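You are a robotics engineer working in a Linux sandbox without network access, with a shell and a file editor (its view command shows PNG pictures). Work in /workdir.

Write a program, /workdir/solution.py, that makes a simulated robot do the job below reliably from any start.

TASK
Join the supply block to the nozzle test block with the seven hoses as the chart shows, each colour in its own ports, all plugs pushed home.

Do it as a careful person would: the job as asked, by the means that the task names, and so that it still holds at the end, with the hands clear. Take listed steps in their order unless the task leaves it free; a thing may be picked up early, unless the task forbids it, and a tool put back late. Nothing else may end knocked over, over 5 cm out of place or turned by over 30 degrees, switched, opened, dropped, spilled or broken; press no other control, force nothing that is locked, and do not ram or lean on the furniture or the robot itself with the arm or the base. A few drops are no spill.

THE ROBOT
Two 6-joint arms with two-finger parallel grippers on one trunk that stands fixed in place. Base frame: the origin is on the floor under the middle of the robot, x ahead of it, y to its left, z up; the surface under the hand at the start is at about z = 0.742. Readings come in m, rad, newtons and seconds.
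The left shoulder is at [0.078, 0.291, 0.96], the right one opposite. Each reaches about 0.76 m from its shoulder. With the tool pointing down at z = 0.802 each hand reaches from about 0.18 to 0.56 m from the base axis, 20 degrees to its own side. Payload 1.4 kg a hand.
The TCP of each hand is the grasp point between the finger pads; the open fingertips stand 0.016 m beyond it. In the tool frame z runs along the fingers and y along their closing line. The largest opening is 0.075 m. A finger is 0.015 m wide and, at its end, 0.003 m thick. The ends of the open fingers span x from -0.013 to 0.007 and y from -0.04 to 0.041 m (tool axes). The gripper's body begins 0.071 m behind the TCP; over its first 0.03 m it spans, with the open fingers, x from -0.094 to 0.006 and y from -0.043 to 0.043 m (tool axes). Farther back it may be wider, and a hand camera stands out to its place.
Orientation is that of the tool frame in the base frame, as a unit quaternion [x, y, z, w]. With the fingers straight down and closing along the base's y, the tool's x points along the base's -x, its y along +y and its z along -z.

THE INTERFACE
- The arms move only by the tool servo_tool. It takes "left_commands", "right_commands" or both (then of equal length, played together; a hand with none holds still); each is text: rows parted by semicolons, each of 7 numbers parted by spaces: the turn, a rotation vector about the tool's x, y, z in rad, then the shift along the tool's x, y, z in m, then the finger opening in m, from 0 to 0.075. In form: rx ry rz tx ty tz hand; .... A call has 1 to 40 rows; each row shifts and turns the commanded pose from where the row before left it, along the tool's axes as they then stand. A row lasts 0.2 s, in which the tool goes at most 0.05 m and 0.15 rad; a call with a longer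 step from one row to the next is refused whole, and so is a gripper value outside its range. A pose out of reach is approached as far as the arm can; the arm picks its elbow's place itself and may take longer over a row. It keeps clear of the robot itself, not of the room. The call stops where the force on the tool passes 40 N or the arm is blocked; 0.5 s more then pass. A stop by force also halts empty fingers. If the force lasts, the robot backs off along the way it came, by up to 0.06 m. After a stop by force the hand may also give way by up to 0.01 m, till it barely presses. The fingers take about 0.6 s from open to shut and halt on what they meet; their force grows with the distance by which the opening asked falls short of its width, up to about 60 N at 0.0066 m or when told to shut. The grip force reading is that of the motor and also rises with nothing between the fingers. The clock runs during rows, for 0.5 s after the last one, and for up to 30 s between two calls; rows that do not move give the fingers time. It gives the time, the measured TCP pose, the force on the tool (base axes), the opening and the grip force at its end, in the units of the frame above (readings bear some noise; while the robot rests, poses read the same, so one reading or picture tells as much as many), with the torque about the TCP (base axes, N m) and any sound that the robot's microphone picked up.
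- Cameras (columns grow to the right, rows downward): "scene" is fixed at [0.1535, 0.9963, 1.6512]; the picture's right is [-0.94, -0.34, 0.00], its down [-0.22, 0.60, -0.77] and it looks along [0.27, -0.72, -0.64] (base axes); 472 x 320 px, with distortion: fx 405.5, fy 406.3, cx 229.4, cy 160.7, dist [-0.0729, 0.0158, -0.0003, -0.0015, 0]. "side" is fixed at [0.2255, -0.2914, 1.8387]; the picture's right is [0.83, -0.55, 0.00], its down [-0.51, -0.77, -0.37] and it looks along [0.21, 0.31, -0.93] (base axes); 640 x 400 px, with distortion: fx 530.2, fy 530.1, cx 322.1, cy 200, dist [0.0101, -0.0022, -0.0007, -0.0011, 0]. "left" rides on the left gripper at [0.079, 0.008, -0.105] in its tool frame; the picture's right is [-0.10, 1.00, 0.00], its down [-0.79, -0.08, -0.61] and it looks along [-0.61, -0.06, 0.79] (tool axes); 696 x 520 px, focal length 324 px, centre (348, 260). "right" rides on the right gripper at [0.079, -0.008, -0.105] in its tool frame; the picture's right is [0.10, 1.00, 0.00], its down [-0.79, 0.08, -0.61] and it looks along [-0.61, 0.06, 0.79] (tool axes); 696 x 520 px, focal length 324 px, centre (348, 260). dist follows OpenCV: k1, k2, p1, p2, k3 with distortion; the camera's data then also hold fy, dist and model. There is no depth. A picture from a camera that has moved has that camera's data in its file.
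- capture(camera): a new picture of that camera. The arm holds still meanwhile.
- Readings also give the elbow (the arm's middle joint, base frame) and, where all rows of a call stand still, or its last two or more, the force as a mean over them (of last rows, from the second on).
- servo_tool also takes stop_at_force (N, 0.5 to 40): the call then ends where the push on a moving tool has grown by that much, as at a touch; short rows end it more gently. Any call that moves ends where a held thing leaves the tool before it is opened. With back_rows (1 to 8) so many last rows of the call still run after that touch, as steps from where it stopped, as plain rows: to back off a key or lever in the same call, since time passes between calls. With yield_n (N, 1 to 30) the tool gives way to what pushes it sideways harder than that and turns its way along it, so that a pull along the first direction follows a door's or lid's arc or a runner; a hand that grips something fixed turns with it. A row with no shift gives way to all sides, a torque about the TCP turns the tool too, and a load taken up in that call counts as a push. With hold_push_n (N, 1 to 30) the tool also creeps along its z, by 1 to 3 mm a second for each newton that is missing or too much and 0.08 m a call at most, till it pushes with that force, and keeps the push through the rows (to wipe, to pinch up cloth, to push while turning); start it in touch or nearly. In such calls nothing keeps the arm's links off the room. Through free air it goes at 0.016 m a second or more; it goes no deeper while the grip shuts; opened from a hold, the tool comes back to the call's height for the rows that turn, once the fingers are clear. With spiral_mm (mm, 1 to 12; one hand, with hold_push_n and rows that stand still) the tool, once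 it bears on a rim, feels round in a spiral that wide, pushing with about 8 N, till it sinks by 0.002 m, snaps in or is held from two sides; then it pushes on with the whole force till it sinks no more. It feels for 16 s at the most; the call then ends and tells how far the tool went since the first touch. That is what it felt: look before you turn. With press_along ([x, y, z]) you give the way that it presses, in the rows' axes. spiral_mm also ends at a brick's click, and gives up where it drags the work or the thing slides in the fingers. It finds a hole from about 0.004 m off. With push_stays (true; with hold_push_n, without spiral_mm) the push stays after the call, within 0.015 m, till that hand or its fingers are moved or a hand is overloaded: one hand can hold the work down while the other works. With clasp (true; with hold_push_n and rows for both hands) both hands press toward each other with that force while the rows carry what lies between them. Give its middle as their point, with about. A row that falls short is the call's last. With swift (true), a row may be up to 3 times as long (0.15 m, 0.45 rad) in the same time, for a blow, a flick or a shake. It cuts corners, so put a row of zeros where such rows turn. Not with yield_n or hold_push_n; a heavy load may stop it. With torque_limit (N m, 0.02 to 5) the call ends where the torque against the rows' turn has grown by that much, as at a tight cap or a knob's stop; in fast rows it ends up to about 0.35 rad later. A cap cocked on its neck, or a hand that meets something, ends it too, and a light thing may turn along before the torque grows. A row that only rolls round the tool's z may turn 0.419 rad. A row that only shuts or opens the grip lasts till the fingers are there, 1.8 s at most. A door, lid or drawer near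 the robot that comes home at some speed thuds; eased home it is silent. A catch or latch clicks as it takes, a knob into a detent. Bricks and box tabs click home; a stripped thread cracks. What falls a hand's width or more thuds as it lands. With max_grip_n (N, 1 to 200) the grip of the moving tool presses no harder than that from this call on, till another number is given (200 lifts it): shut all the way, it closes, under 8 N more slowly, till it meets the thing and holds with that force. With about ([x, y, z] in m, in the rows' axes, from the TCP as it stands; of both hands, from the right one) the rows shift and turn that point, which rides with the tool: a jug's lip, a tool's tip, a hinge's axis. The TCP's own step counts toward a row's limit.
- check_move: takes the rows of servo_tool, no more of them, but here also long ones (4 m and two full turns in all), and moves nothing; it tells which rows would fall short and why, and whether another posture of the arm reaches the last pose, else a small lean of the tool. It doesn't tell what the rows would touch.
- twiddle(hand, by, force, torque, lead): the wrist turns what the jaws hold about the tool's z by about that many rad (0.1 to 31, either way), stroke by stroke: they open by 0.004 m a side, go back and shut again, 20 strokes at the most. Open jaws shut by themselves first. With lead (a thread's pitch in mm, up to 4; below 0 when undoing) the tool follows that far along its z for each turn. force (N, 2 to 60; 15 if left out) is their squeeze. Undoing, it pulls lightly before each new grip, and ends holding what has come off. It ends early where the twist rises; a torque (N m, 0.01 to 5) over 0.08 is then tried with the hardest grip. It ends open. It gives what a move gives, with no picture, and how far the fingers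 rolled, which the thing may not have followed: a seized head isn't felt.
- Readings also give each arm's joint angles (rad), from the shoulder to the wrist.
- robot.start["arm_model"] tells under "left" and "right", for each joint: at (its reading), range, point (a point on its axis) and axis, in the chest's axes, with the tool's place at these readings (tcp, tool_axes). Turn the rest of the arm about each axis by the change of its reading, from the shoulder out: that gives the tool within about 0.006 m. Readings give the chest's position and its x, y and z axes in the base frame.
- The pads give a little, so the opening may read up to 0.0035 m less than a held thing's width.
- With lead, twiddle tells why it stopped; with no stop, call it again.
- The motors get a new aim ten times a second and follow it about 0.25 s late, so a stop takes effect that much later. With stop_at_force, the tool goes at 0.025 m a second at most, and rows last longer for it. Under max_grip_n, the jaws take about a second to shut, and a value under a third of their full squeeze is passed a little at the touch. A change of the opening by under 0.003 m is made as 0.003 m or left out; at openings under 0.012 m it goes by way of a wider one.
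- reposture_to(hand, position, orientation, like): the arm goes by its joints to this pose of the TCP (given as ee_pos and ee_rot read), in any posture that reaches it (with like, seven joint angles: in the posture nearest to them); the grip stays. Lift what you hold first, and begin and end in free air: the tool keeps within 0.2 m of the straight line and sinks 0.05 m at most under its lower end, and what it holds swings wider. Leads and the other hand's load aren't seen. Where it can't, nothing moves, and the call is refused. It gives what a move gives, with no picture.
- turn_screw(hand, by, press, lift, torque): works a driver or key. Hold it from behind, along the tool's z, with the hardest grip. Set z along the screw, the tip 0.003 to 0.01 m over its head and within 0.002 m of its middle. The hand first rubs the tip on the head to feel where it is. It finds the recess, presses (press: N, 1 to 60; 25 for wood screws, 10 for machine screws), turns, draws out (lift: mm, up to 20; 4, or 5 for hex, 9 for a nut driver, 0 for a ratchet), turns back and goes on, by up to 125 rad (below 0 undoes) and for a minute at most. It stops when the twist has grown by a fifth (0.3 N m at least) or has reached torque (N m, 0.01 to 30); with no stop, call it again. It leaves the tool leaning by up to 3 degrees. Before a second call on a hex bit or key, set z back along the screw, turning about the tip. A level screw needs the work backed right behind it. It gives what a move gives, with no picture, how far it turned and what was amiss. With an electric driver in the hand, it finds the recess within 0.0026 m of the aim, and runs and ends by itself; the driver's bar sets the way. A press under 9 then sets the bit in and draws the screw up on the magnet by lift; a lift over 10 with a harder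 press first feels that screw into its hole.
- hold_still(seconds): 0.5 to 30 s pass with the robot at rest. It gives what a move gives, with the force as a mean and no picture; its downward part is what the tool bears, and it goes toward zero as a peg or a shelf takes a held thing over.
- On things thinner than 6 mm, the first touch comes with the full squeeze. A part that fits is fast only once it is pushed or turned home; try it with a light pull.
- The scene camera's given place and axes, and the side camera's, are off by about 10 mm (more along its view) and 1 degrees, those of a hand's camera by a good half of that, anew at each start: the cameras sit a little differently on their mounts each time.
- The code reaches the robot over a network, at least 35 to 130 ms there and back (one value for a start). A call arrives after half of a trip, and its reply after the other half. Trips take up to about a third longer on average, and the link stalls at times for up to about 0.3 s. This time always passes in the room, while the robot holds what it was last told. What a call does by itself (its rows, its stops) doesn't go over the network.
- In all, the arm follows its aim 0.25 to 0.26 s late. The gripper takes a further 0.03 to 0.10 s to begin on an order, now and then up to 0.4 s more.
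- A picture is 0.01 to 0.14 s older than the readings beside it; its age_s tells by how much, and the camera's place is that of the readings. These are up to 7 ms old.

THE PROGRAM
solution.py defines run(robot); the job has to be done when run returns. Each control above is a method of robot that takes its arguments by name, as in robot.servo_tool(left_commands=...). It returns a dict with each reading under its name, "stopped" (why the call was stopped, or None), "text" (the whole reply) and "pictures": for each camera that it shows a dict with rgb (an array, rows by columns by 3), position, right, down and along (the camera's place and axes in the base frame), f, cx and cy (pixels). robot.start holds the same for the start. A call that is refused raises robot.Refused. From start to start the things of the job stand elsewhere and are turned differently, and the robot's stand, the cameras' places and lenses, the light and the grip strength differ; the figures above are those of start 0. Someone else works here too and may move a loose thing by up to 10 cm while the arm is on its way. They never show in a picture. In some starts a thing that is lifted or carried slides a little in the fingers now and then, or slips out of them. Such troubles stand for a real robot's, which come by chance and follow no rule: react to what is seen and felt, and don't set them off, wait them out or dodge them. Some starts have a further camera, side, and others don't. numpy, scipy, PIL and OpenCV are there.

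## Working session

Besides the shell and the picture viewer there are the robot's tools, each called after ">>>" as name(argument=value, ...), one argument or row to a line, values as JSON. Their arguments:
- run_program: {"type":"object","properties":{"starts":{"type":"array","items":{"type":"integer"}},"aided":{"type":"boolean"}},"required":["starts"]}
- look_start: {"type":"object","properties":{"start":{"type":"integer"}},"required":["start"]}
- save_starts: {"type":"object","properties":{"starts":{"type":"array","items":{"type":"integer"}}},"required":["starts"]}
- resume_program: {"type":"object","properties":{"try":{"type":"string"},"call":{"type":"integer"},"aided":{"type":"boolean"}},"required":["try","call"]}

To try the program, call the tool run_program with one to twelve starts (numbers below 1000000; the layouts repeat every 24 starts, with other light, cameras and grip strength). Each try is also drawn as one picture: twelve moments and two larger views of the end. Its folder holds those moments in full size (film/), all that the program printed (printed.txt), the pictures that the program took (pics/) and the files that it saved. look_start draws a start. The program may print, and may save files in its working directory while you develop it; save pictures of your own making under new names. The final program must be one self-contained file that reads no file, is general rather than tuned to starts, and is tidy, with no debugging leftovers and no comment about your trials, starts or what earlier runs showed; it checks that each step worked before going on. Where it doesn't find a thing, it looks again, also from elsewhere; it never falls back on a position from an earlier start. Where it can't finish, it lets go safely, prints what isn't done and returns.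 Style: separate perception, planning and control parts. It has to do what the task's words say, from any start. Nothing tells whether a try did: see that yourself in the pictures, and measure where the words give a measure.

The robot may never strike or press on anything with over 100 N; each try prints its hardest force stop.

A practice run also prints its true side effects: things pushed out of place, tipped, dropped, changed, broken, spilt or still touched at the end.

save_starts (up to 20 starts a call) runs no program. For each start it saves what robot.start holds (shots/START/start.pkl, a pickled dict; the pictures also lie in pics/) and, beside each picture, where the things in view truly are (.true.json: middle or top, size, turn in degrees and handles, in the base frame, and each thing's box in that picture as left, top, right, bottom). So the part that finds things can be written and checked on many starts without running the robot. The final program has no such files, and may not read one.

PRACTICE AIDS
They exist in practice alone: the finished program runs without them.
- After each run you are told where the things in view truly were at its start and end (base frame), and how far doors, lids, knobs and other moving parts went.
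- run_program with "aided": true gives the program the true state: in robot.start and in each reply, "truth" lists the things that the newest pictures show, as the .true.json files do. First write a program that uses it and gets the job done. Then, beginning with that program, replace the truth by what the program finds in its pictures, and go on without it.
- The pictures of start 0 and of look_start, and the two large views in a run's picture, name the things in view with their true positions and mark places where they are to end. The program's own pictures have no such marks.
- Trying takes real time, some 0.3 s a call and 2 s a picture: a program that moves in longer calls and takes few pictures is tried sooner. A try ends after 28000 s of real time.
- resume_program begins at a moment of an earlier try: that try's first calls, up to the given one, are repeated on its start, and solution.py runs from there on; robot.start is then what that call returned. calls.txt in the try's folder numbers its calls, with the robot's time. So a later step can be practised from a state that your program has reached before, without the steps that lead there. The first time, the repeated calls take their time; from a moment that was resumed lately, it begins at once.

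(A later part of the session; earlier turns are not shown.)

>>> run_program(
  starts=[24,25,26,27,28,29,30,31,32,33,34,35],
  aided=true,
)

```text
start 24: the program ran to its end; ended at 92 s after 75 calls; force stops 0; side effects: none; picture: runs/025_start24/film.png
truly, at the start (base frame, m): white hose middle [0.526, 0.238, 0.745]; white hose plug middle [0.379, 0.253, 0.747], turned 88.0 degrees; white hose plug middle [0.676, 0.236, 0.747], turned 87.0 degrees; yellow hose middle [0.452, 0.251, 0.744]; yellow hose plug middle [0.304, 0.249, 0.747], turned 91.0 degrees; yellow hose plug middle [0.6, 0.254, 0.747], turned 91.0 degrees; orange hose middle [0.542, 0.156, 0.744]; orange hose plug middle [0.394, 0.167, 0.747], turned 86.0 degrees; orange hose plug middle [0.69, 0.145, 0.747], turned 86.0 degrees; black hose middle [0.452, 0.142, 0.744]; black hose plug middle [0.305, 0.131, 0.747], turned 91.0 degrees; black hose plug middle [0.601, 0.137, 0.747], turned 91.0 degrees; blue hose middle [0.545, -0.198, 0.744]; blue hose plug middle [0.396, -0.198, 0.747], turned 90.0 degrees; blue hose plug middle [0.693, -0.198, 0.747], turned 90.0 degrees; red hose middle [0.479, -0.177, 0.747]
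truly, at the end (base frame, m): white hose middle [0.526, 0.238, 0.745]; white hose plug middle [0.379, 0.253, 0.747], turned 88.0 degrees; white hose plug middle [0.676, 0.236, 0.747], turned 87.0 degrees; yellow hose middle [0.452, 0.251, 0.744]; yellow hose plug middle [0.304, 0.249, 0.747], turned 91.0 degrees; yellow hose plug middle [0.6, 0.254, 0.747], turned 91.0 degrees; orange hose middle [0.542, 0.156, 0.744]; orange hose plug middle [0.394, 0.167, 0.747], turned 86.0 degrees; orange hose plug middle [0.69, 0.145, 0.747], turned 86.0 degrees; black hose middle [0.452, 0.142, 0.744]; black hose plug middle [0.305, 0.131, 0.747], turned 91.0 degrees; black hose plug middle [0.601, 0.137, 0.747], turned 91.0 degrees; blue hose middle [0.545, -0.198, 0.744]; blue hose plug middle [0.396, -0.198, 0.747], turned 90.0 degrees; blue hose plug middle [0.693, -0.198, 0.747], turned 90.0 degrees; red hose middle [0.479, -0.177, 0.747]

start 25: the program ran to its end; ended at 86 s after 75 calls; force stops 0; side effects: none; picture: runs/025_start25/film.png
truly, at the start (base frame, m): white hose middle [0.446, 0.278, 0.744]; white hose plug middle [0.298, 0.281, 0.747], turned 89.0 degrees; white hose plug middle [0.594, 0.276, 0.747], turned 89.0 degrees; yellow hose middle [0.516, 0.25, 0.744]; yellow hose plug middle [0.369, 0.239, 0.747], turned 96.0 degrees; yellow hose plug middle [0.664, 0.271, 0.747], turned 96.0 degrees; orange hose middle [0.483, 0.193, 0.744]; orange hose plug middle [0.335, 0.184, 0.747], turned 93.0 degrees; orange hose plug middle [0.631, 0.202, 0.747], turned 93.0 degrees; black hose middle [0.562, 0.176, 0.749]; black hose plug middle [0.416, 0.148, 0.747], turned 101.0 degrees; black hose plug middle [0.707, 0.205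, 0.747], turned 101.0 degrees; blue hose middle [0.542, -0.198, 0.749]; blue hose plug middle [0.394, -0.174, 0.747], turned 74.0 degrees; blue hose plug middle [0.686, -0.229, 0.747], turned 85.0 degrees; red hose middle [0.467, -0.204, 0.744]
truly, at the end (base frame, m): white hose middle [0.446, 0.278, 0.744]; white hose plug middle [0.298, 0.281, 0.747], turned 89.0 degrees; white hose plug middle [0.594, 0.276, 0.747], turned 89.0 degrees; yellow hose middle [0.516, 0.25, 0.744]; yellow hose plug middle [0.369, 0.239, 0.747], turned 96.0 degrees; yellow hose plug middle [0.664, 0.271, 0.747], turned 96.0 degrees; orange hose middle [0.483, 0.193, 0.744]; orange hose plug middle [0.335, 0.184, 0.747], turned 93.0 degrees; orange hose plug middle [0.631, 0.202, 0.747], turned 93.0 degrees; black hose middle [0.562, 0.176, 0.749]; black hose plug middle [0.416, 0.148, 0.747], turned 101.0 degrees; black hose plug middle [0.707, 0.205, 0.747], turned 101.0 degrees; blue hose middle [0.542, -0.198, 0.749]; blue hose plug middle [0.394, -0.174, 0.747], turned 74.0 degrees; blue hose plug middle [0.686, -0.229, 0.747], turned 85.0 degrees; red hose middle [0.467, -0.204, 0.744]

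start 26: the program ran to its end; ended at 85 s after 75 calls; force stops 0; side effects: none; picture: runs/025_start26/film.png
truly, at the start (base frame, m): white hose middle [0.428, 0.101, 0.747]; white hose plug middle [0.281, 0.121, 0.747], turned -102.0 degrees; white hose plug middle [0.576, 0.101, 0.747], turned -86.0 degrees; yellow hose middle [0.347, 0.101, 0.751]; yellow hose plug middle [0.199, 0.103, 0.747], turned 89.0 degrees; yellow hose plug middle [0.496, 0.115, 0.748], turned 112.0 degrees; orange hose middle [0.349, 0.057, 0.744]; orange hose plug middle [0.202, 0.074, 0.747], turned 84.0 degrees; orange hose plug middle [0.496, 0.041, 0.747], turned 84.0 degrees; black hose middle [0.361, -0.007, 0.744]; black hose plug middle [0.213, -0.018, 0.747], turned 94.0 degrees; black hose plug middle [0.508, 0.005, 0.747], turned 94.0 degrees; blue hose middle [0.349, -0.176, 0.744]; blue hose plug middle [0.201, -0.196, 0.747], turned 101.0 degrees; blue hose plug middle [0.497, -0.163, 0.747], turned 95.0 degrees; red hose middle [0.375, -0.341, 0.744]
truly, at the end (base frame, m): white hose middle [0.428, 0.101, 0.747]; white hose plug middle [0.281, 0.121, 0.747], turned -102.0 degrees; white hose plug middle [0.576, 0.101, 0.747], turned -86.0 degrees; yellow hose middle [0.347, 0.101, 0.751]; yellow hose plug middle [0.199, 0.103, 0.747], turned 89.0 degrees; yellow hose plug middle [0.496, 0.115, 0.748], turned 112.0 degrees; orange hose middle [0.349, 0.057, 0.744]; orange hose plug middle [0.202, 0.074, 0.747], turned 84.0 degrees; orange hose plug middle [0.496, 0.041, 0.747], turned 84.0 degrees; black hose middle [0.361, -0.007, 0.744]; black hose plug middle [0.213, -0.018, 0.747], turned 94.0 degrees; black hose plug middle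 [0.508, 0.005, 0.747], turned 94.0 degrees; blue hose middle [0.349, -0.176, 0.744]; blue hose plug middle [0.201, -0.196, 0.747], turned 101.0 degrees; blue hose plug middle [0.497, -0.163, 0.747], turned 95.0 degrees; red hose middle [0.375, -0.341, 0.744]

start 27: the program ran to its end; ended at 90 s after 75 calls; force stops 0; side effects: none; picture: runs/025_start27/film.png
truly, at the start (base frame, m): white hose middle [0.452, 0.277, 0.744]; white hose plug middle [0.304, 0.272, 0.747], turned 92.0 degrees; white hose plug middle [0.6, 0.283, 0.747], turned 92.0 degrees; yellow hose middle [0.562, 0.245, 0.744]; yellow hose plug middle [0.414, 0.234, 0.747], turned 94.0 degrees; yellow hose plug middle [0.709, 0.255, 0.747], turned 94.0 degrees; orange hose middle [0.52, 0.176, 0.744]; orange hose plug middle [0.372, 0.179, 0.747], turned 89.0 degrees; orange hose plug middle [0.668, 0.172, 0.747], turned 89.0 degrees; black hose middle [0.475, 0.137, 0.744]; black hose plug middle [0.326, 0.133, 0.747], turned 90.0 degrees; black hose plug middle [0.623, 0.132, 0.747], turned 90.0 degrees; blue hose middle [0.442, -0.147, 0.744]; blue hose plug middle [0.295, -0.136, 0.747], turned 86.0 degrees; blue hose plug middle [0.592, -0.15, 0.747], turned 87.0 degrees; red hose middle [0.481, -0.197, 0.744]
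truly, at the end (base frame, m): white hose middle [0.452, 0.277, 0.744]; white hose plug middle [0.304, 0.272, 0.747], turned 92.0 degrees; white hose plug middle [0.6, 0.283, 0.747], turned 92.0 degrees; yellow hose middle [0.562, 0.245, 0.744]; yellow hose plug middle [0.414, 0.234, 0.747], turned 94.0 degrees; yellow hose plug middle [0.709, 0.255, 0.747], turned 94.0 degrees; orange hose middle [0.52, 0.176, 0.744]; orange hose plug middle [0.372, 0.179, 0.747], turned 89.0 degrees; orange hose plug middle [0.668, 0.172, 0.747], turned 89.0 degrees; black hose middle [0.475, 0.137, 0.744]; black hose plug middle [0.326, 0.133, 0.747], turned 90.0 degrees; black hose plug middle [0.623, 0.132, 0.747], turned 90.0 degrees; blue hose middle [0.442, -0.147, 0.744]; blue hose plug middle [0.295, -0.136, 0.747], turned 86.0 degrees; blue hose plug middle [0.592, -0.15, 0.747], turned 87.0 degrees; red hose middle [0.481, -0.197, 0.744]

start 28: the program ran to its end; ended at 88 s after 75 calls; force stops 0; side effects: none; picture: runs/025_start28/film.png
truly, at the start (base frame, m): white hose middle [0.531, 0.272, 0.744]; white hose plug middle [0.383, 0.279, 0.747], turned 87.0 degrees; white hose plug middle [0.679, 0.266, 0.747], turned 87.0 degrees; yellow hose middle [0.411, 0.18, 0.748]; yellow hose plug middle [0.287, 0.097, 0.747], turned -58.0 degrees; yellow hose plug middle [0.528, 0.271, 0.752], turned -51.0 degrees; orange hose middle [0.496, 0.2, 0.744]; orange hose plug middle [0.348, 0.202, 0.747], turned 88.0 degrees; orange hose plug middle [0.644, 0.205, 0.747], turned 93.0 degrees; black hose middle [0.478, 0.161, 0.745]; black hose plug middle [0.33, 0.159, 0.748], turned 90.0 degrees; black hose plug middle [0.627, 0.166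, 0.747], turned 93.0 degrees; blue hose middle [0.535, -0.15, 0.744]; blue hose plug middle [0.388, -0.141, 0.747], turned 84.0 degrees; blue hose plug middle [0.684, -0.147, 0.747], turned 93.0 degrees; red hose middle [0.457, -0.184, 0.744]
truly, at the end (base frame, m): white hose middle [0.531, 0.272, 0.744]; white hose plug middle [0.383, 0.279, 0.747], turned 87.0 degrees; white hose plug middle [0.679, 0.266, 0.747], turned 87.0 degrees; yellow hose middle [0.411, 0.18, 0.748]; yellow hose plug middle [0.287, 0.097, 0.747], turned -58.0 degrees; yellow hose plug middle [0.528, 0.271, 0.752], turned -51.0 degrees; orange hose middle [0.496, 0.2, 0.744]; orange hose plug middle [0.348, 0.202, 0.747], turned 88.0 degrees; orange hose plug middle [0.644, 0.205, 0.747], turned 93.0 degrees; black hose middle [0.478, 0.161, 0.745]; black hose plug middle [0.33, 0.159, 0.748], turned 90.0 degrees; black hose plug middle [0.627, 0.166, 0.747], turned 93.0 degrees; blue hose middle [0.535, -0.15, 0.744]; blue hose plug middle [0.388, -0.141, 0.747], turned 84.0 degrees; blue hose plug middle [0.684, -0.147, 0.747], turned 93.0 degrees; red hose middle [0.457, -0.184, 0.744]

start 29: the program ran to its end; ended at 95 s after 84 calls; force stops 0; side effects: none; picture: runs/025_start29/film.png
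truly, at the start (base frame, m): white hose middle [0.565, 0.154, 0.746]; white hose plug middle [0.417, 0.161, 0.748], turned 91.0 degrees; white hose plug middle [0.714, 0.144, 0.747], turned 87.0 degrees; yellow hose middle [0.442, 0.179, 0.744]; yellow hose plug middle [0.293, 0.179, 0.747], turned 90.0 degrees; yellow hose plug middle [0.59, 0.179, 0.747], turned 90.0 degrees; orange hose middle [0.452, 0.147, 0.745]; orange hose plug middle [0.304, 0.14, 0.747], turned 92.0 degrees; orange hose plug middle [0.6, 0.159, 0.753], turned 95.0 degrees; black hose middle [0.519, 0.098, 0.744]; black hose plug middle [0.371, 0.105, 0.747], turned 87.0 degrees; black hose plug middle [0.667, 0.09, 0.747], turned 87.0 degrees; blue hose middle [0.432, -0.188, 0.744]; blue hose plug middle [0.288, -0.172, 0.747], turned 82.0 degrees; blue hose plug middle [0.584, -0.192, 0.747], turned 84.0 degrees; red hose middle [0.498, -0.251, 0.744]
truly, at the end (base frame, m): white hose middle [0.565, 0.154, 0.746]; white hose plug middle [0.417, 0.161, 0.748], turned 91.0 degrees; white hose plug middle [0.714, 0.144, 0.747], turned 87.0 degrees; yellow hose middle [0.442, 0.179, 0.744]; yellow hose plug middle [0.293, 0.179, 0.747], turned 90.0 degrees; yellow hose plug middle [0.59, 0.179, 0.747], turned 90.0 degrees; orange hose middle [0.452, 0.147, 0.745]; orange hose plug middle [0.304, 0.14, 0.747], turned 92.0 degrees; orange hose plug middle [0.6, 0.159, 0.753], turned 95.0 degrees; black hose middle [0.519, 0.098, 0.744]; black hose plug middle [0.371, 0.105, 0.747], turned 87.0 degrees; black hose plug middle [0.667, 0.09, 0.747], turned 87.0 degrees; blue hose middle [0.432, -0.188, 0.744]; blue hose plug middle [0.288, -0.172, 0.747], turned 82.0 degrees; blue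 hose plug middle [0.584, -0.192, 0.747], turned 84.0 degrees; red hose middle [0.498, -0.251, 0.744]

start 30: the program ran to its end; ended at 91 s after 75 calls; force stops 0; side effects: none; picture: runs/025_start30/film.png
truly, at the start (base frame, m): white hose middle [0.479, 0.296, 0.751]; white hose plug middle [0.334, 0.325, 0.747], turned 78.0 degrees; white hose plug middle [0.624, 0.265, 0.747], turned 78.0 degrees; yellow hose middle [0.401, 0.287, 0.744]; yellow hose plug middle [0.253, 0.283, 0.747], turned 92.0 degrees; yellow hose plug middle [0.549, 0.291, 0.747], turned 92.0 degrees; orange hose middle [0.506, 0.188, 0.746]; orange hose plug middle [0.367, 0.238, 0.747], turned 75.0 degrees; orange hose plug middle [0.65, 0.148, 0.747], turned 71.0 degrees; black hose middle [0.416, 0.201, 0.744]; black hose plug middle [0.267, 0.206, 0.747], turned 88.0 degrees; black hose plug middle [0.564, 0.197, 0.747], turned 88.0 degrees; blue hose middle [0.486, -0.116, 0.744]; blue hose plug middle [0.338, -0.114, 0.747], turned 89.0 degrees; blue hose plug middle [0.634, -0.118, 0.747], turned 89.0 degrees; red hose middle [0.5, -0.169, 0.744]
truly, at the end (base frame, m): white hose middle [0.479, 0.296, 0.751]; white hose plug middle [0.334, 0.325, 0.747], turned 78.0 degrees; white hose plug middle [0.624, 0.265, 0.747], turned 78.0 degrees; yellow hose middle [0.401, 0.287, 0.744]; yellow hose plug middle [0.253, 0.283, 0.747], turned 92.0 degrees; yellow hose plug middle [0.549, 0.291, 0.747], turned 92.0 degrees; orange hose middle [0.506, 0.188, 0.746]; orange hose plug middle [0.367, 0.238, 0.747], turned 75.0 degrees; orange hose plug middle [0.65, 0.148, 0.747], turned 71.0 degrees; black hose middle [0.416, 0.201, 0.744];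 black hose plug middle [0.267, 0.206, 0.747], turned 88.0 degrees; black hose plug middle [0.564, 0.197, 0.747], turned 88.0 degrees; blue hose middle [0.486, -0.116, 0.744]; blue hose plug middle [0.338, -0.114, 0.747], turned 89.0 degrees; blue hose plug middle [0.634, -0.118, 0.747], turned 89.0 degrees; red hose middle [0.5, -0.169, 0.744]

start 31: the program ran to its end; ended at 12 s after 13 calls; force stops 0; side effects: none; picture: runs/025_start31/film.png
truly, at the start (base frame, m): white hose middle [0.483, 0.147, 0.744]; white hose plug middle [0.335, 0.157, 0.747], turned 86.0 degrees; white hose plug middle [0.631, 0.136, 0.747], turned 86.0 degrees; yellow hose middle [0.483, 0.074, 0.744]; yellow hose plug middle [0.34, 0.116, 0.747], turned 74.0 degrees; yellow hose plug middle [0.625, 0.032, 0.747], turned 73.0 degrees; orange hose middle [0.398, 0.122, 0.744]; orange hose plug middle [0.254, 0.157, 0.747], turned 77.0 degrees; orange hose plug middle [0.542, 0.088, 0.747], turned 77.0 degrees; black hose middle [0.386, 0.043, 0.744]; black hose plug middle [0.239, 0.057, 0.747], turned 85.0 degrees; black hose plug middle [0.534, 0.03, 0.747], turned 85.0 degrees; blue hose middle [0.478, -0.264, 0.744]; blue hose plug middle [0.33, -0.251, 0.747], turned 85.0 degrees; blue hose plug middle [0.625, -0.278, 0.747], turned 85.0 degrees; red hose middle [0.413, -0.308, 0.744]
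truly, at the end (base frame, m): white hose middle [0.483, 0.147, 0.744]; white hose plug middle [0.335, 0.157, 0.747], turned 86.0 degrees; white hose plug middle [0.631, 0.136, 0.747], turned 86.0 degrees; yellow hose middle [0.483, 0.074, 0.744]; yellow hose plug middle [0.34, 0.116, 0.747], turned 74.0 degrees; yellow hose plug middle [0.625, 0.032, 0.747], turned 73.0 degrees; orange hose middle [0.398, 0.122, 0.744]; orange hose plug middle [0.254, 0.157, 0.747], turned 77.0 degrees; orange hose plug middle [0.542, 0.088, 0.747], turned 77.0 degrees; black hose middle [0.386, 0.043, 0.744]; black hose plug middle [0.239, 0.057, 0.747], turned 85.0 degrees; black hose plug middle [0.534, 0.03, 0.747], turned 85.0 degrees; blue hose middle [0.478, -0.264, 0.744]; blue hose plug middle [0.33, -0.251, 0.747], turned 85.0 degrees; blue hose plug middle [0.625, -0.278, 0.747], turned 85.0 degrees; red hose middle [0.413, -0.308, 0.744]

start 32: the program ran to its end; ended at 87 s after 75 calls; force stops 0; side effects: none; picture: runs/025_start32/film.png
truly, at the start (base frame, m): white hose middle [0.545, 0.275, 0.746]; white hose plug middle [0.401, 0.313, 0.748], turned 76.0 degrees; white hose plug middle [0.689, 0.239, 0.747], turned 77.0 degrees; yellow hose middle [0.455, 0.295, 0.744]; yellow hose plug middle [0.307, 0.299, 0.747], turned 88.0 degrees; yellow hose plug middle [0.604, 0.291, 0.747], turned 88.0 degrees; orange hose middle [0.467, 0.255, 0.744]; orange hose plug middle [0.319, 0.265, 0.747], turned 86.0 degrees; orange hose plug middle [0.615, 0.245, 0.747], turned 86.0 degrees; black hose middle [0.445, 0.21, 0.744]; black hose plug middle [0.297, 0.22, 0.747], turned 86.0 degrees; black hose plug middle [0.593, 0.201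, 0.747], turned 86.0 degrees; blue hose middle [0.466, -0.095, 0.744]; blue hose plug middle [0.319, -0.088, 0.747], turned 90.0 degrees; blue hose plug middle [0.615, -0.094, 0.747], turned 89.0 degrees; red hose middle [0.514, -0.192, 0.747]
truly, at the end (base frame, m): white hose middle [0.545, 0.275, 0.746]; white hose plug middle [0.401, 0.313, 0.748], turned 76.0 degrees; white hose plug middle [0.689, 0.239, 0.747], turned 77.0 degrees; yellow hose middle [0.455, 0.295, 0.744]; yellow hose plug middle [0.307, 0.299, 0.747], turned 88.0 degrees; yellow hose plug middle [0.604, 0.291, 0.747], turned 88.0 degrees; orange hose middle [0.467, 0.255, 0.744]; orange hose plug middle [0.319, 0.265, 0.747], turned 86.0 degrees; orange hose plug middle [0.615, 0.245, 0.747], turned 86.0 degrees; black hose middle [0.445, 0.21, 0.744]; black hose plug middle [0.297, 0.22, 0.747], turned 86.0 degrees; black hose plug middle [0.593, 0.201, 0.747], turned 86.0 degrees; blue hose middle [0.466, -0.095, 0.744]; blue hose plug middle [0.319, -0.088, 0.747], turned 90.0 degrees; blue hose plug middle [0.615, -0.094, 0.747], turned 89.0 degrees; red hose middle [0.514, -0.192, 0.747]

start 33: the program ran to its end; ended at 86 s after 75 calls; force stops 0; side effects: none; picture: runs/025_start33/film.png
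truly, at the start (base frame, m): white hose middle [0.526, 0.23, 0.744]; white hose plug middle [0.378, 0.227, 0.747], turned 91.0 degrees; white hose plug middle [0.674, 0.233, 0.747], turned 91.0 degrees; yellow hose middle [0.44, 0.195, 0.744]; yellow hose plug middle [0.292, 0.191, 0.747], turned 92.0 degrees; yellow hose plug middle [0.588, 0.2, 0.747], turned 92.0 degrees; orange hose middle [0.447, 0.161, 0.744]; orange hose plug middle [0.299, 0.16, 0.747], turned 90.0 degrees; orange hose plug middle [0.595, 0.162, 0.747], turned 90.0 degrees; black hose middle [0.498, 0.105, 0.744]; black hose plug middle [0.351, 0.119, 0.747], turned 84.0 degrees; black hose plug middle [0.646, 0.091, 0.747], turned 84.0 degrees; blue hose middle [0.468, -0.209, 0.744]; blue hose plug middle [0.32, -0.213, 0.747], turned 91.0 degrees; blue hose plug middle [0.616, -0.206, 0.747], turned 91.0 degrees; red hose middle [0.476, -0.257, 0.744]
truly, at the end (base frame, m): white hose middle [0.526, 0.23, 0.744]; white hose plug middle [0.378, 0.227, 0.747], turned 91.0 degrees; white hose plug middle [0.674, 0.233, 0.747], turned 91.0 degrees; yellow hose middle [0.44, 0.195, 0.744]; yellow hose plug middle [0.292, 0.191, 0.747], turned 92.0 degrees; yellow hose plug middle [0.588, 0.2, 0.747], turned 92.0 degrees; orange hose middle [0.447, 0.161, 0.744]; orange hose plug middle [0.299, 0.16, 0.747], turned 90.0 degrees; orange hose plug middle [0.595, 0.162, 0.747], turned 90.0 degrees; black hose middle [0.498, 0.105, 0.744]; black hose plug middle [0.351, 0.119, 0.747], turned 84.0 degrees; black hose plug middle [0.646, 0.091, 0.747], turned 84.0 degrees; blue hose middle [0.468, -0.209, 0.744]; blue hose plug middle [0.32, -0.213, 0.747], turned 91.0 degrees; blue hose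 plug middle [0.616, -0.206, 0.747], turned 91.0 degrees; red hose middle [0.476, -0.257, 0.744]

start 34: the program ran to its end; ended at 90 s after 75 calls; force stops 0; side effects: none; picture: runs/025_start34/film.png
truly, at the start (base frame, m): white hose middle [0.403, 0.277, 0.744]; white hose plug middle [0.255, 0.273, 0.747], turned 92.0 degrees; white hose plug middle [0.551, 0.281, 0.747], turned 92.0 degrees; yellow hose middle [0.424, 0.237, 0.744]; yellow hose plug middle [0.275, 0.232, 0.747], turned 92.0 degrees; yellow hose plug middle [0.572, 0.241, 0.747], turned 92.0 degrees; orange hose middle [0.416, 0.19, 0.744]; orange hose plug middle [0.268, 0.196, 0.747], turned 88.0 degrees; orange hose plug middle [0.564, 0.184, 0.747], turned 88.0 degrees; black hose middle [0.429, 0.146, 0.744]; black hose plug middle [0.28, 0.14, 0.747], turned 92.0 degrees; black hose plug middle [0.577, 0.153, 0.747], turned 92.0 degrees; blue hose middle [0.385, -0.176, 0.744]; blue hose plug middle [0.237, -0.174, 0.747], turned 89.0 degrees; blue hose plug middle [0.533, -0.178, 0.747], turned 89.0 degrees; red hose middle [0.412, -0.209, 0.744]
truly, at the end (base frame, m): white hose middle [0.403, 0.277, 0.744]; white hose plug middle [0.255, 0.273, 0.747], turned 92.0 degrees; white hose plug middle [0.551, 0.281, 0.747], turned 92.0 degrees; yellow hose middle [0.424, 0.237, 0.744]; yellow hose plug middle [0.275, 0.232, 0.747], turned 92.0 degrees; yellow hose plug middle [0.572, 0.241, 0.747], turned 92.0 degrees; orange hose middle [0.416, 0.19, 0.744]; orange hose plug middle [0.268, 0.196, 0.747], turned 88.0 degrees; orange hose plug middle [0.564, 0.184, 0.747], turned 88.0 degrees; black hose middle [0.429, 0.146, 0.744]; black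 hose plug middle [0.28, 0.14, 0.747], turned 92.0 degrees; black hose plug middle [0.577, 0.153, 0.747], turned 92.0 degrees; blue hose middle [0.385, -0.176, 0.744]; blue hose plug middle [0.237, -0.174, 0.747], turned 89.0 degrees; blue hose plug middle [0.533, -0.178, 0.747], turned 89.0 degrees; red hose middle [0.412, -0.209, 0.744]

start 35: the program ran to its end; ended at 86 s after 72 calls; force stops 0; side effects: none; picture: runs/025_start35/film.png
truly, at the start (base frame, m): white hose middle [0.362, 0.335, 0.744]; white hose plug middle [0.214, 0.335, 0.747], turned 90.0 degrees; white hose plug middle [0.51, 0.335, 0.747], turned 90.0 degrees; yellow hose middle [0.491, 0.296, 0.744]; yellow hose plug middle [0.344, 0.282, 0.747], turned 95.0 degrees; yellow hose plug middle [0.639, 0.31, 0.747], turned 95.0 degrees; orange hose middle [0.362, 0.252, 0.744]; orange hose plug middle [0.214, 0.266, 0.747], turned 85.0 degrees; orange hose plug middle [0.509, 0.238, 0.747], turned 85.0 degrees; black hose middle [0.386, 0.207, 0.744]; black hose plug middle [0.238, 0.211, 0.747], turned 89.0 degrees; black hose plug middle [0.534, 0.203, 0.747], turned 89.0 degrees; blue hose middle [0.368, -0.106, 0.744]; blue hose plug middle [0.22, -0.114, 0.747], turned 93.0 degrees; blue hose plug middle [0.516, -0.097, 0.747], turned 93.0 degrees; red hose middle [0.435, -0.176, 0.744]
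truly, at the end (base frame, m): white hose middle [0.362, 0.335, 0.744]; white hose plug middle [0.214, 0.335, 0.747], turned 90.0 degrees; white hose plug middle [0.51, 0.335, 0.747], turned 90.0 degrees; yellow hose middle [0.491, 0.296, 0.744]; yellow hose plug middle [0.344, 0.282, 0.747], turned 95.0 degrees; yellow hose plug middle [0.639, 0.31, 0.747], turned 95.0 degrees; orange hose middle [0.362, 0.252, 0.744]; orange hose plug middle [0.214, 0.266, 0.747], turned 85.0 degrees; orange hose plug middle [0.509, 0.238, 0.747], turned 85.0 degrees; black hose middle [0.386, 0.207, 0.744]; black hose plug middle [0.238, 0.211, 0.747], turned 89.0 degrees; black hose plug middle [0.534, 0.203, 0.747], turned 89.0 degrees; blue hose middle [0.368, -0.106, 0.744]; blue hose plug middle [0.22, -0.114, 0.747], turned 93.0 degrees; blue hose plug middle [0.516, -0.097, 0.747], turned 93.0 degrees; red hose middle [0.435, -0.176, 0.744]
```

```bash
cd /workdir; cat runs/025_start24/out.txt; for d in runs/025*; do echo $d $(grep -E '^(left|right|END|.*Error)' $d/out.txt); done
```

```text
left 14 2
-80 48 14 [ 1.1 -0.1]
-40 45 13 [-0.3  1.1]
0 35 11 [ 1.6 -1.5]
10 0 11 [ 2.4 -1.5]
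-20 -20 3 [ 0.3 -2.6]
-60 10 11 [-1.6 -0.3]
-30 25 8 [2.1 0.1]
-45 35 14 [ 0.5 -0.5]
[([0.4, -0.4], 0.09), ([0.2, -0.2], 0.09), ([0.7, -0.1], 0.08), ([-0.0, -0.2], 0.1), ([-1.3, 0.1], 0.09), ([1.6, 0.4], 0.15), ([-1.5, 0.2], 0.19), ([-0.4, 0.3], 0.09)]
right 14 2
-80 48 14 [-2.4 -2.3]
-40 45 13 [0.7 1.5]
0 35 11 [-2.  -1.6]
10 0 11 [-0.  -1.7]
-20 -20 4 [-0.9 -1.6]
-60 10 11 [ 0.2 -1. ]
-30 25 8 [-3.5 -2.8]
-45 35 14 [-0.5 -0.5]
[([-1.2, -0.6], 0.21), ([-0.3, 0.2], 0.1), ([-0.7, -0.3], 0.11), ([-0.2, -0.0], 0.13), ([0.7, -0.2], 0.11), ([0.5, 0.9], 0.16), ([-0.9, 0.6], 0.22), ([2.4, 1.3], 0.25), ([0.5, 0.2], 0.09)]
[[ 0.4591  0.0616  0.0056]
 [ 0.4598 -0.0624  0.0055]]
[[ 0.0116 -0.0045  0.0108 -0.0047  0.0541 -0.0117]
 [-0.     -0.0372 -0.0027 -0.033   0.0085 -0.    ]
 [-0.0014 -0.0205 -0.     -0.0004 -0.0016 -0.0014]
 [ 0.0046 -0.0017  0.0009 -0.0019  0.0003 -0.0032]
 [ 0.0113 -0.0126  0.0033 -0.0094  0.0119  0.0126]
 [-0.     -0.0387 -0.009  -0.0484  0.0056  0.    ]
 [-0.0034 -0.0128  0.      0.0004  0.0016 -0.0022]
 [ 0.0042  0.0026  0.0039 -0.0013 -0.002   0.0006]]
END t92 real 119 cpu 5 calls 75
runs/025_start24 left 14 2 right 14 2 END t92 real 119 cpu 5 calls 75
runs/025_start25 left 14 2 right 14 2 END t86 real 113 cpu 5 calls 75
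runs/025_start26 left 7 1 left 11 1 left 14 2 right 14 2 END t85 real 111 cpu 5 calls 75
runs/025_start27 left 14 2 right 14 2 END t90 real 108 cpu 5 calls 75
runs/025_start28 left 14 2 right 14 2 END t88 real 114 cpu 5 calls 75
runs/025_start29 left 7 1 left 8 1 left 12 1 left 14 2 right 14 2 END t95 real 115 cpu 6 calls 84
runs/025_start30 left 14 2 right 14 2 END t91 real 108 cpu 5 calls 75
runs/025_start31 left 7 1 left 7 1 left 7 1 left 12 1 raise ValueError("Inconsistent shapes between `x_scale` and `x0`.") ValueError: Inconsistent shapes between `x_scale` and `x0`. END t12 real 17 cpu 1 calls 13
runs/025_start32 left 14 2 right 14 2 END t87 real 117 cpu 6 calls 75
runs/025_start33 left 14 2 right 13 1 right 14 2 END t86 real 107 cpu 5 calls 75
runs/025_start34 left 14 2 right 14 2 END t90 real 113 cpu 5 calls 75
runs/025_start35 left 14 2 right 14 2 END t86 real 108 cpu 6 calls 72
```

```bash
cd /workdir; ls; ls src dev runs; cat src/a_model.py
```

```text
dev
mont.py
pics
runs
shots
solution.py
src
start0
v
dev:
004_start10.npy
004_start10.pkl
004_start15.npy
004_start15.pkl
base0.py
cmd.py
cmdat.py
d1.py
d10.py
d11.py
d2.py
d3.py
d4.py
d5.py
d6.py
d7.py
d8.py
d9.py
e1.py
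e10.py
e11.py
e12.py
e2.py
e3.py
e4.py
e5.py
e6.py
e7.py
e8.py
e9.py
poses.pkl
pv.py
s1.py
t0.py
vw.py
wrap.py
x.py

runs:
003_start0
004_start10
004_start15
005_start15
006_start15
007_start15
007_start39
007_start63
007_start87
008_start15
009_start15
010_start15
011_start15
012_start15
013_start10
013_start15
014_start15
015_start15
016_start15
017_start15
018_start15
019_start15
020_start15
021_start15
022_start15
023_start15
024_start15
025_start24
025_start25
025_start26
025_start27
025_start28
025_start29
025_start30
025_start31
025_start32
025_start33
025_start34
025_start35

src:
a_model.py
b_ports.py
e_control.py
"""Joins the supply block to the nozzle test block with seven hoses.

The hand cameras first survey the fourteen ports, which also calibrates both arms. Then, hose by
hose, one hand picks up a plug, the other takes the dangling plug, and each in turn sets its plug
on its port, watched by both cameras, and pushes it in till it snaps.
"""
from dataclasses import dataclass
from functools import cached_property
from itertools import combinations, product

import cv2
import numpy as np
from scipy.optimize import least_squares
from scipy.spatial.transform import Rotation

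# ======================================================================================
# The job and its parts
# ======================================================================================

# Each hand serves the block on its own side. Ports are listed from the robot outward.
PORT_NAMES = {
    "left": ["ARGON", "WARM", "COLD", "P4", "P3", "P2", "P1"],
    "right": ["OUT", "IN", "GAS", "N4", "N3", "N2", "N1"],
}
# The hose chart, with the farthest ports first.
CHART = {
    "white": {"left": "P1", "right": "N2"},
    "yellow": {"left": "P2", "right": "N1"},
    "orange": {"left": "P3", "right": "N4"},
    "black": {"left": "P4", "right": "N3"},
    "blue": {"left": "COLD", "right": "IN"},
    "red": {"left": "WARM", "right": "OUT"},
    "green": {"left": "ARGON", "right": "GAS"},
}
PORT_PITCH = 0.036
TABLE_Z = 0.740
BLOCK_TOP = 0.774
UP = np.array([0.0, 0.0, 1.0])


class Setback(Exception):
    """A step did not work."""


# ======================================================================================
# Geometry and the robot's build
# ======================================================================================

HANDS = ("left", "right")
SIDE = {"left": 1.0, "right": -1.0}
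OTHER = {"left": "right", "right": "left"}
JOINT_LOW = np.array([-2.583, -1.535, 0.45, -1.535, 0.035, -2.059])
JOINT_HIGH = np.array([3.019, 2.059, 3.054, 1.535, 3.106, 2.059])
STIFFNESS = np.array([80.0, 80.0, 80.0, 10.0, 10.0, 10.0])  # N m / rad
STICTION = np.array([0.0035, 0.007, 0.003, 0.0055, 0.0055, 0.003])  # rad of lag by friction
WIDE_OPEN = 0.075
FOCAL = 324.1
CENTRE = np.array([347.5, 259.5])
PICTURE_SIZE = np.array([696, 520])


def unit(v):
    return v / np.maximum(np.linalg.norm(v, axis=-1, keepdims=True), 1e-9)


def turn(axis, angle):
    """Rotation matrices about the coordinate axis of that index."""
    i, j = (axis + 1) % 3, (axis + 2) % 3
    matrix = np.zeros(np.shape(angle) + (3, 3))
    matrix[..., axis, axis] = 1.0
    matrix[..., i, i] = matrix[..., j, j] = np.cos(angle)
    matrix[..., j, i] = np.sin(angle)
    matrix[..., i, j] = -matrix[..., j, i]
    return matrix


def rotation(vector):
    return Rotation.from_rotvec(vector).as_matrix()


def frame(axes, origin):
    matrix = np.zeros(np.shape(axes)[:-2] + (4, 4))
    matrix[..., :3, :3] = axes
    matrix[..., :3, 3] = origin
    matrix[..., 3, 3] = 1.0
    return matrix


def shifted(pose, offset):
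    return frame(pose[..., :3, :3], pose[..., :3, 3] + offset)


def apply(pose, points):
    return np.asarray(points) @ pose[:3, :3].T + pose[:3, 3]


def attitude(heading, tilt):
    """Tool axes with the fingers pointing down, then tilted up toward the heading (degrees)."""
    return turn(2, np.radians(heading)) @ turn(1, np.pi - np.radians(tilt))


CAMERA_MOUNT = {
    "left": frame(rotation([-0.4957, -0.5463, 1.602]), [0.0797, 0.0078, -0.1042]),
    "right": frame(rotation([-0.534, -0.4835, 1.4157]), [0.0794, -0.008, -0.1046]),
}


def shoulder(hand):
    return np.array([0.06, 0.3 * SIDE[hand], 0.96])


def forward(hand, q):
    """The tool's pose for joint angles q (..., 6)."""
    side = SIDE[hand]
    axes, place = turn(2, -side * q[..., 0]), shoulder(hand)
    place = place + axes @ [0.02, 0.0, 0.0]
    for joint, link in ((1, [0.0, 0.0, 0.264]), (2, [-0.06, 0.0, 0.245]), (3, [0.0, 0.0, 0.0739])):
        axes = axes @ turn(1, q[..., joint])
        place = place + axes @ link
    axes = axes @ turn(0, side * (np.pi / 2 - q[..., 4])) @ turn(2, -side * q[..., 5])
    return frame(axes, place + axes @ [0.044, 0.0, 0.1664])


def inverse(hand, pose):
    """The joint angles for tool poses (..., 4, 4); NaN where out of reach."""
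    side, axes = SIDE[hand], pose[..., :3, :3]
    wrist = pose[..., :3, 3] - axes @ [0.044, 0.0, 0.1664] - shoulder(hand)
    yaw = np.arctan2(wrist[..., 1], wrist[..., 0])
    local = turn(2, -yaw) @ axes
    pitch = np.arctan2(local[..., 0, 2], local[..., 2, 2]) % (2 * np.pi)
    swing = np.arcsin(np.clip(local[..., 1, 2], -1, 1))
    roll = np.arctan2(local[..., 1, 0], local[..., 1, 1])
    out = np.hypot(wrist[..., 0], wrist[..., 1]) - 0.02 - 0.0739 * np.sin(pitch)
    up = wrist[..., 2] - 0.0739 * np.cos(pitch)
    upper, lower = 0.264, np.hypot(0.245, 0.06)
    with np.errstate(invalid="ignore"):
        bend = np.arccos((out**2 + up**2 - upper**2 - lower**2) / (2 * upper * lower))
    lift = np.arctan2(out, up) - np.arctan2(lower * np.sin(bend), upper + lower * np.cos(bend))
    elbow = bend + np.arctan2(0.06, 0.245)
    return np.stack([-side * yaw, lift, elbow, pitch - lift - elbow,
                     np.pi / 2 + side * swing, -side * roll], axis=-1)


def joint_room(q):
    """How far the tightest joint is from its limit; negative where out of reach."""
    return np.nan_to_num(np.minimum(q - JOINT_LOW, JOINT_HIGH - q).min(axis=-1), nan=-1.0)


def levers(hand, q, point):
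    """How fast a point of the tool rises with each joint angle (m / rad)."""
    nudged = q[..., None, :] + 1e-6 * np.eye(7, 6)
    height = (forward(hand, nudged) @ np.append(point, 1.0))[..., 2]
    return (height[..., :6] - height[..., 6:]) / 1e-6
```

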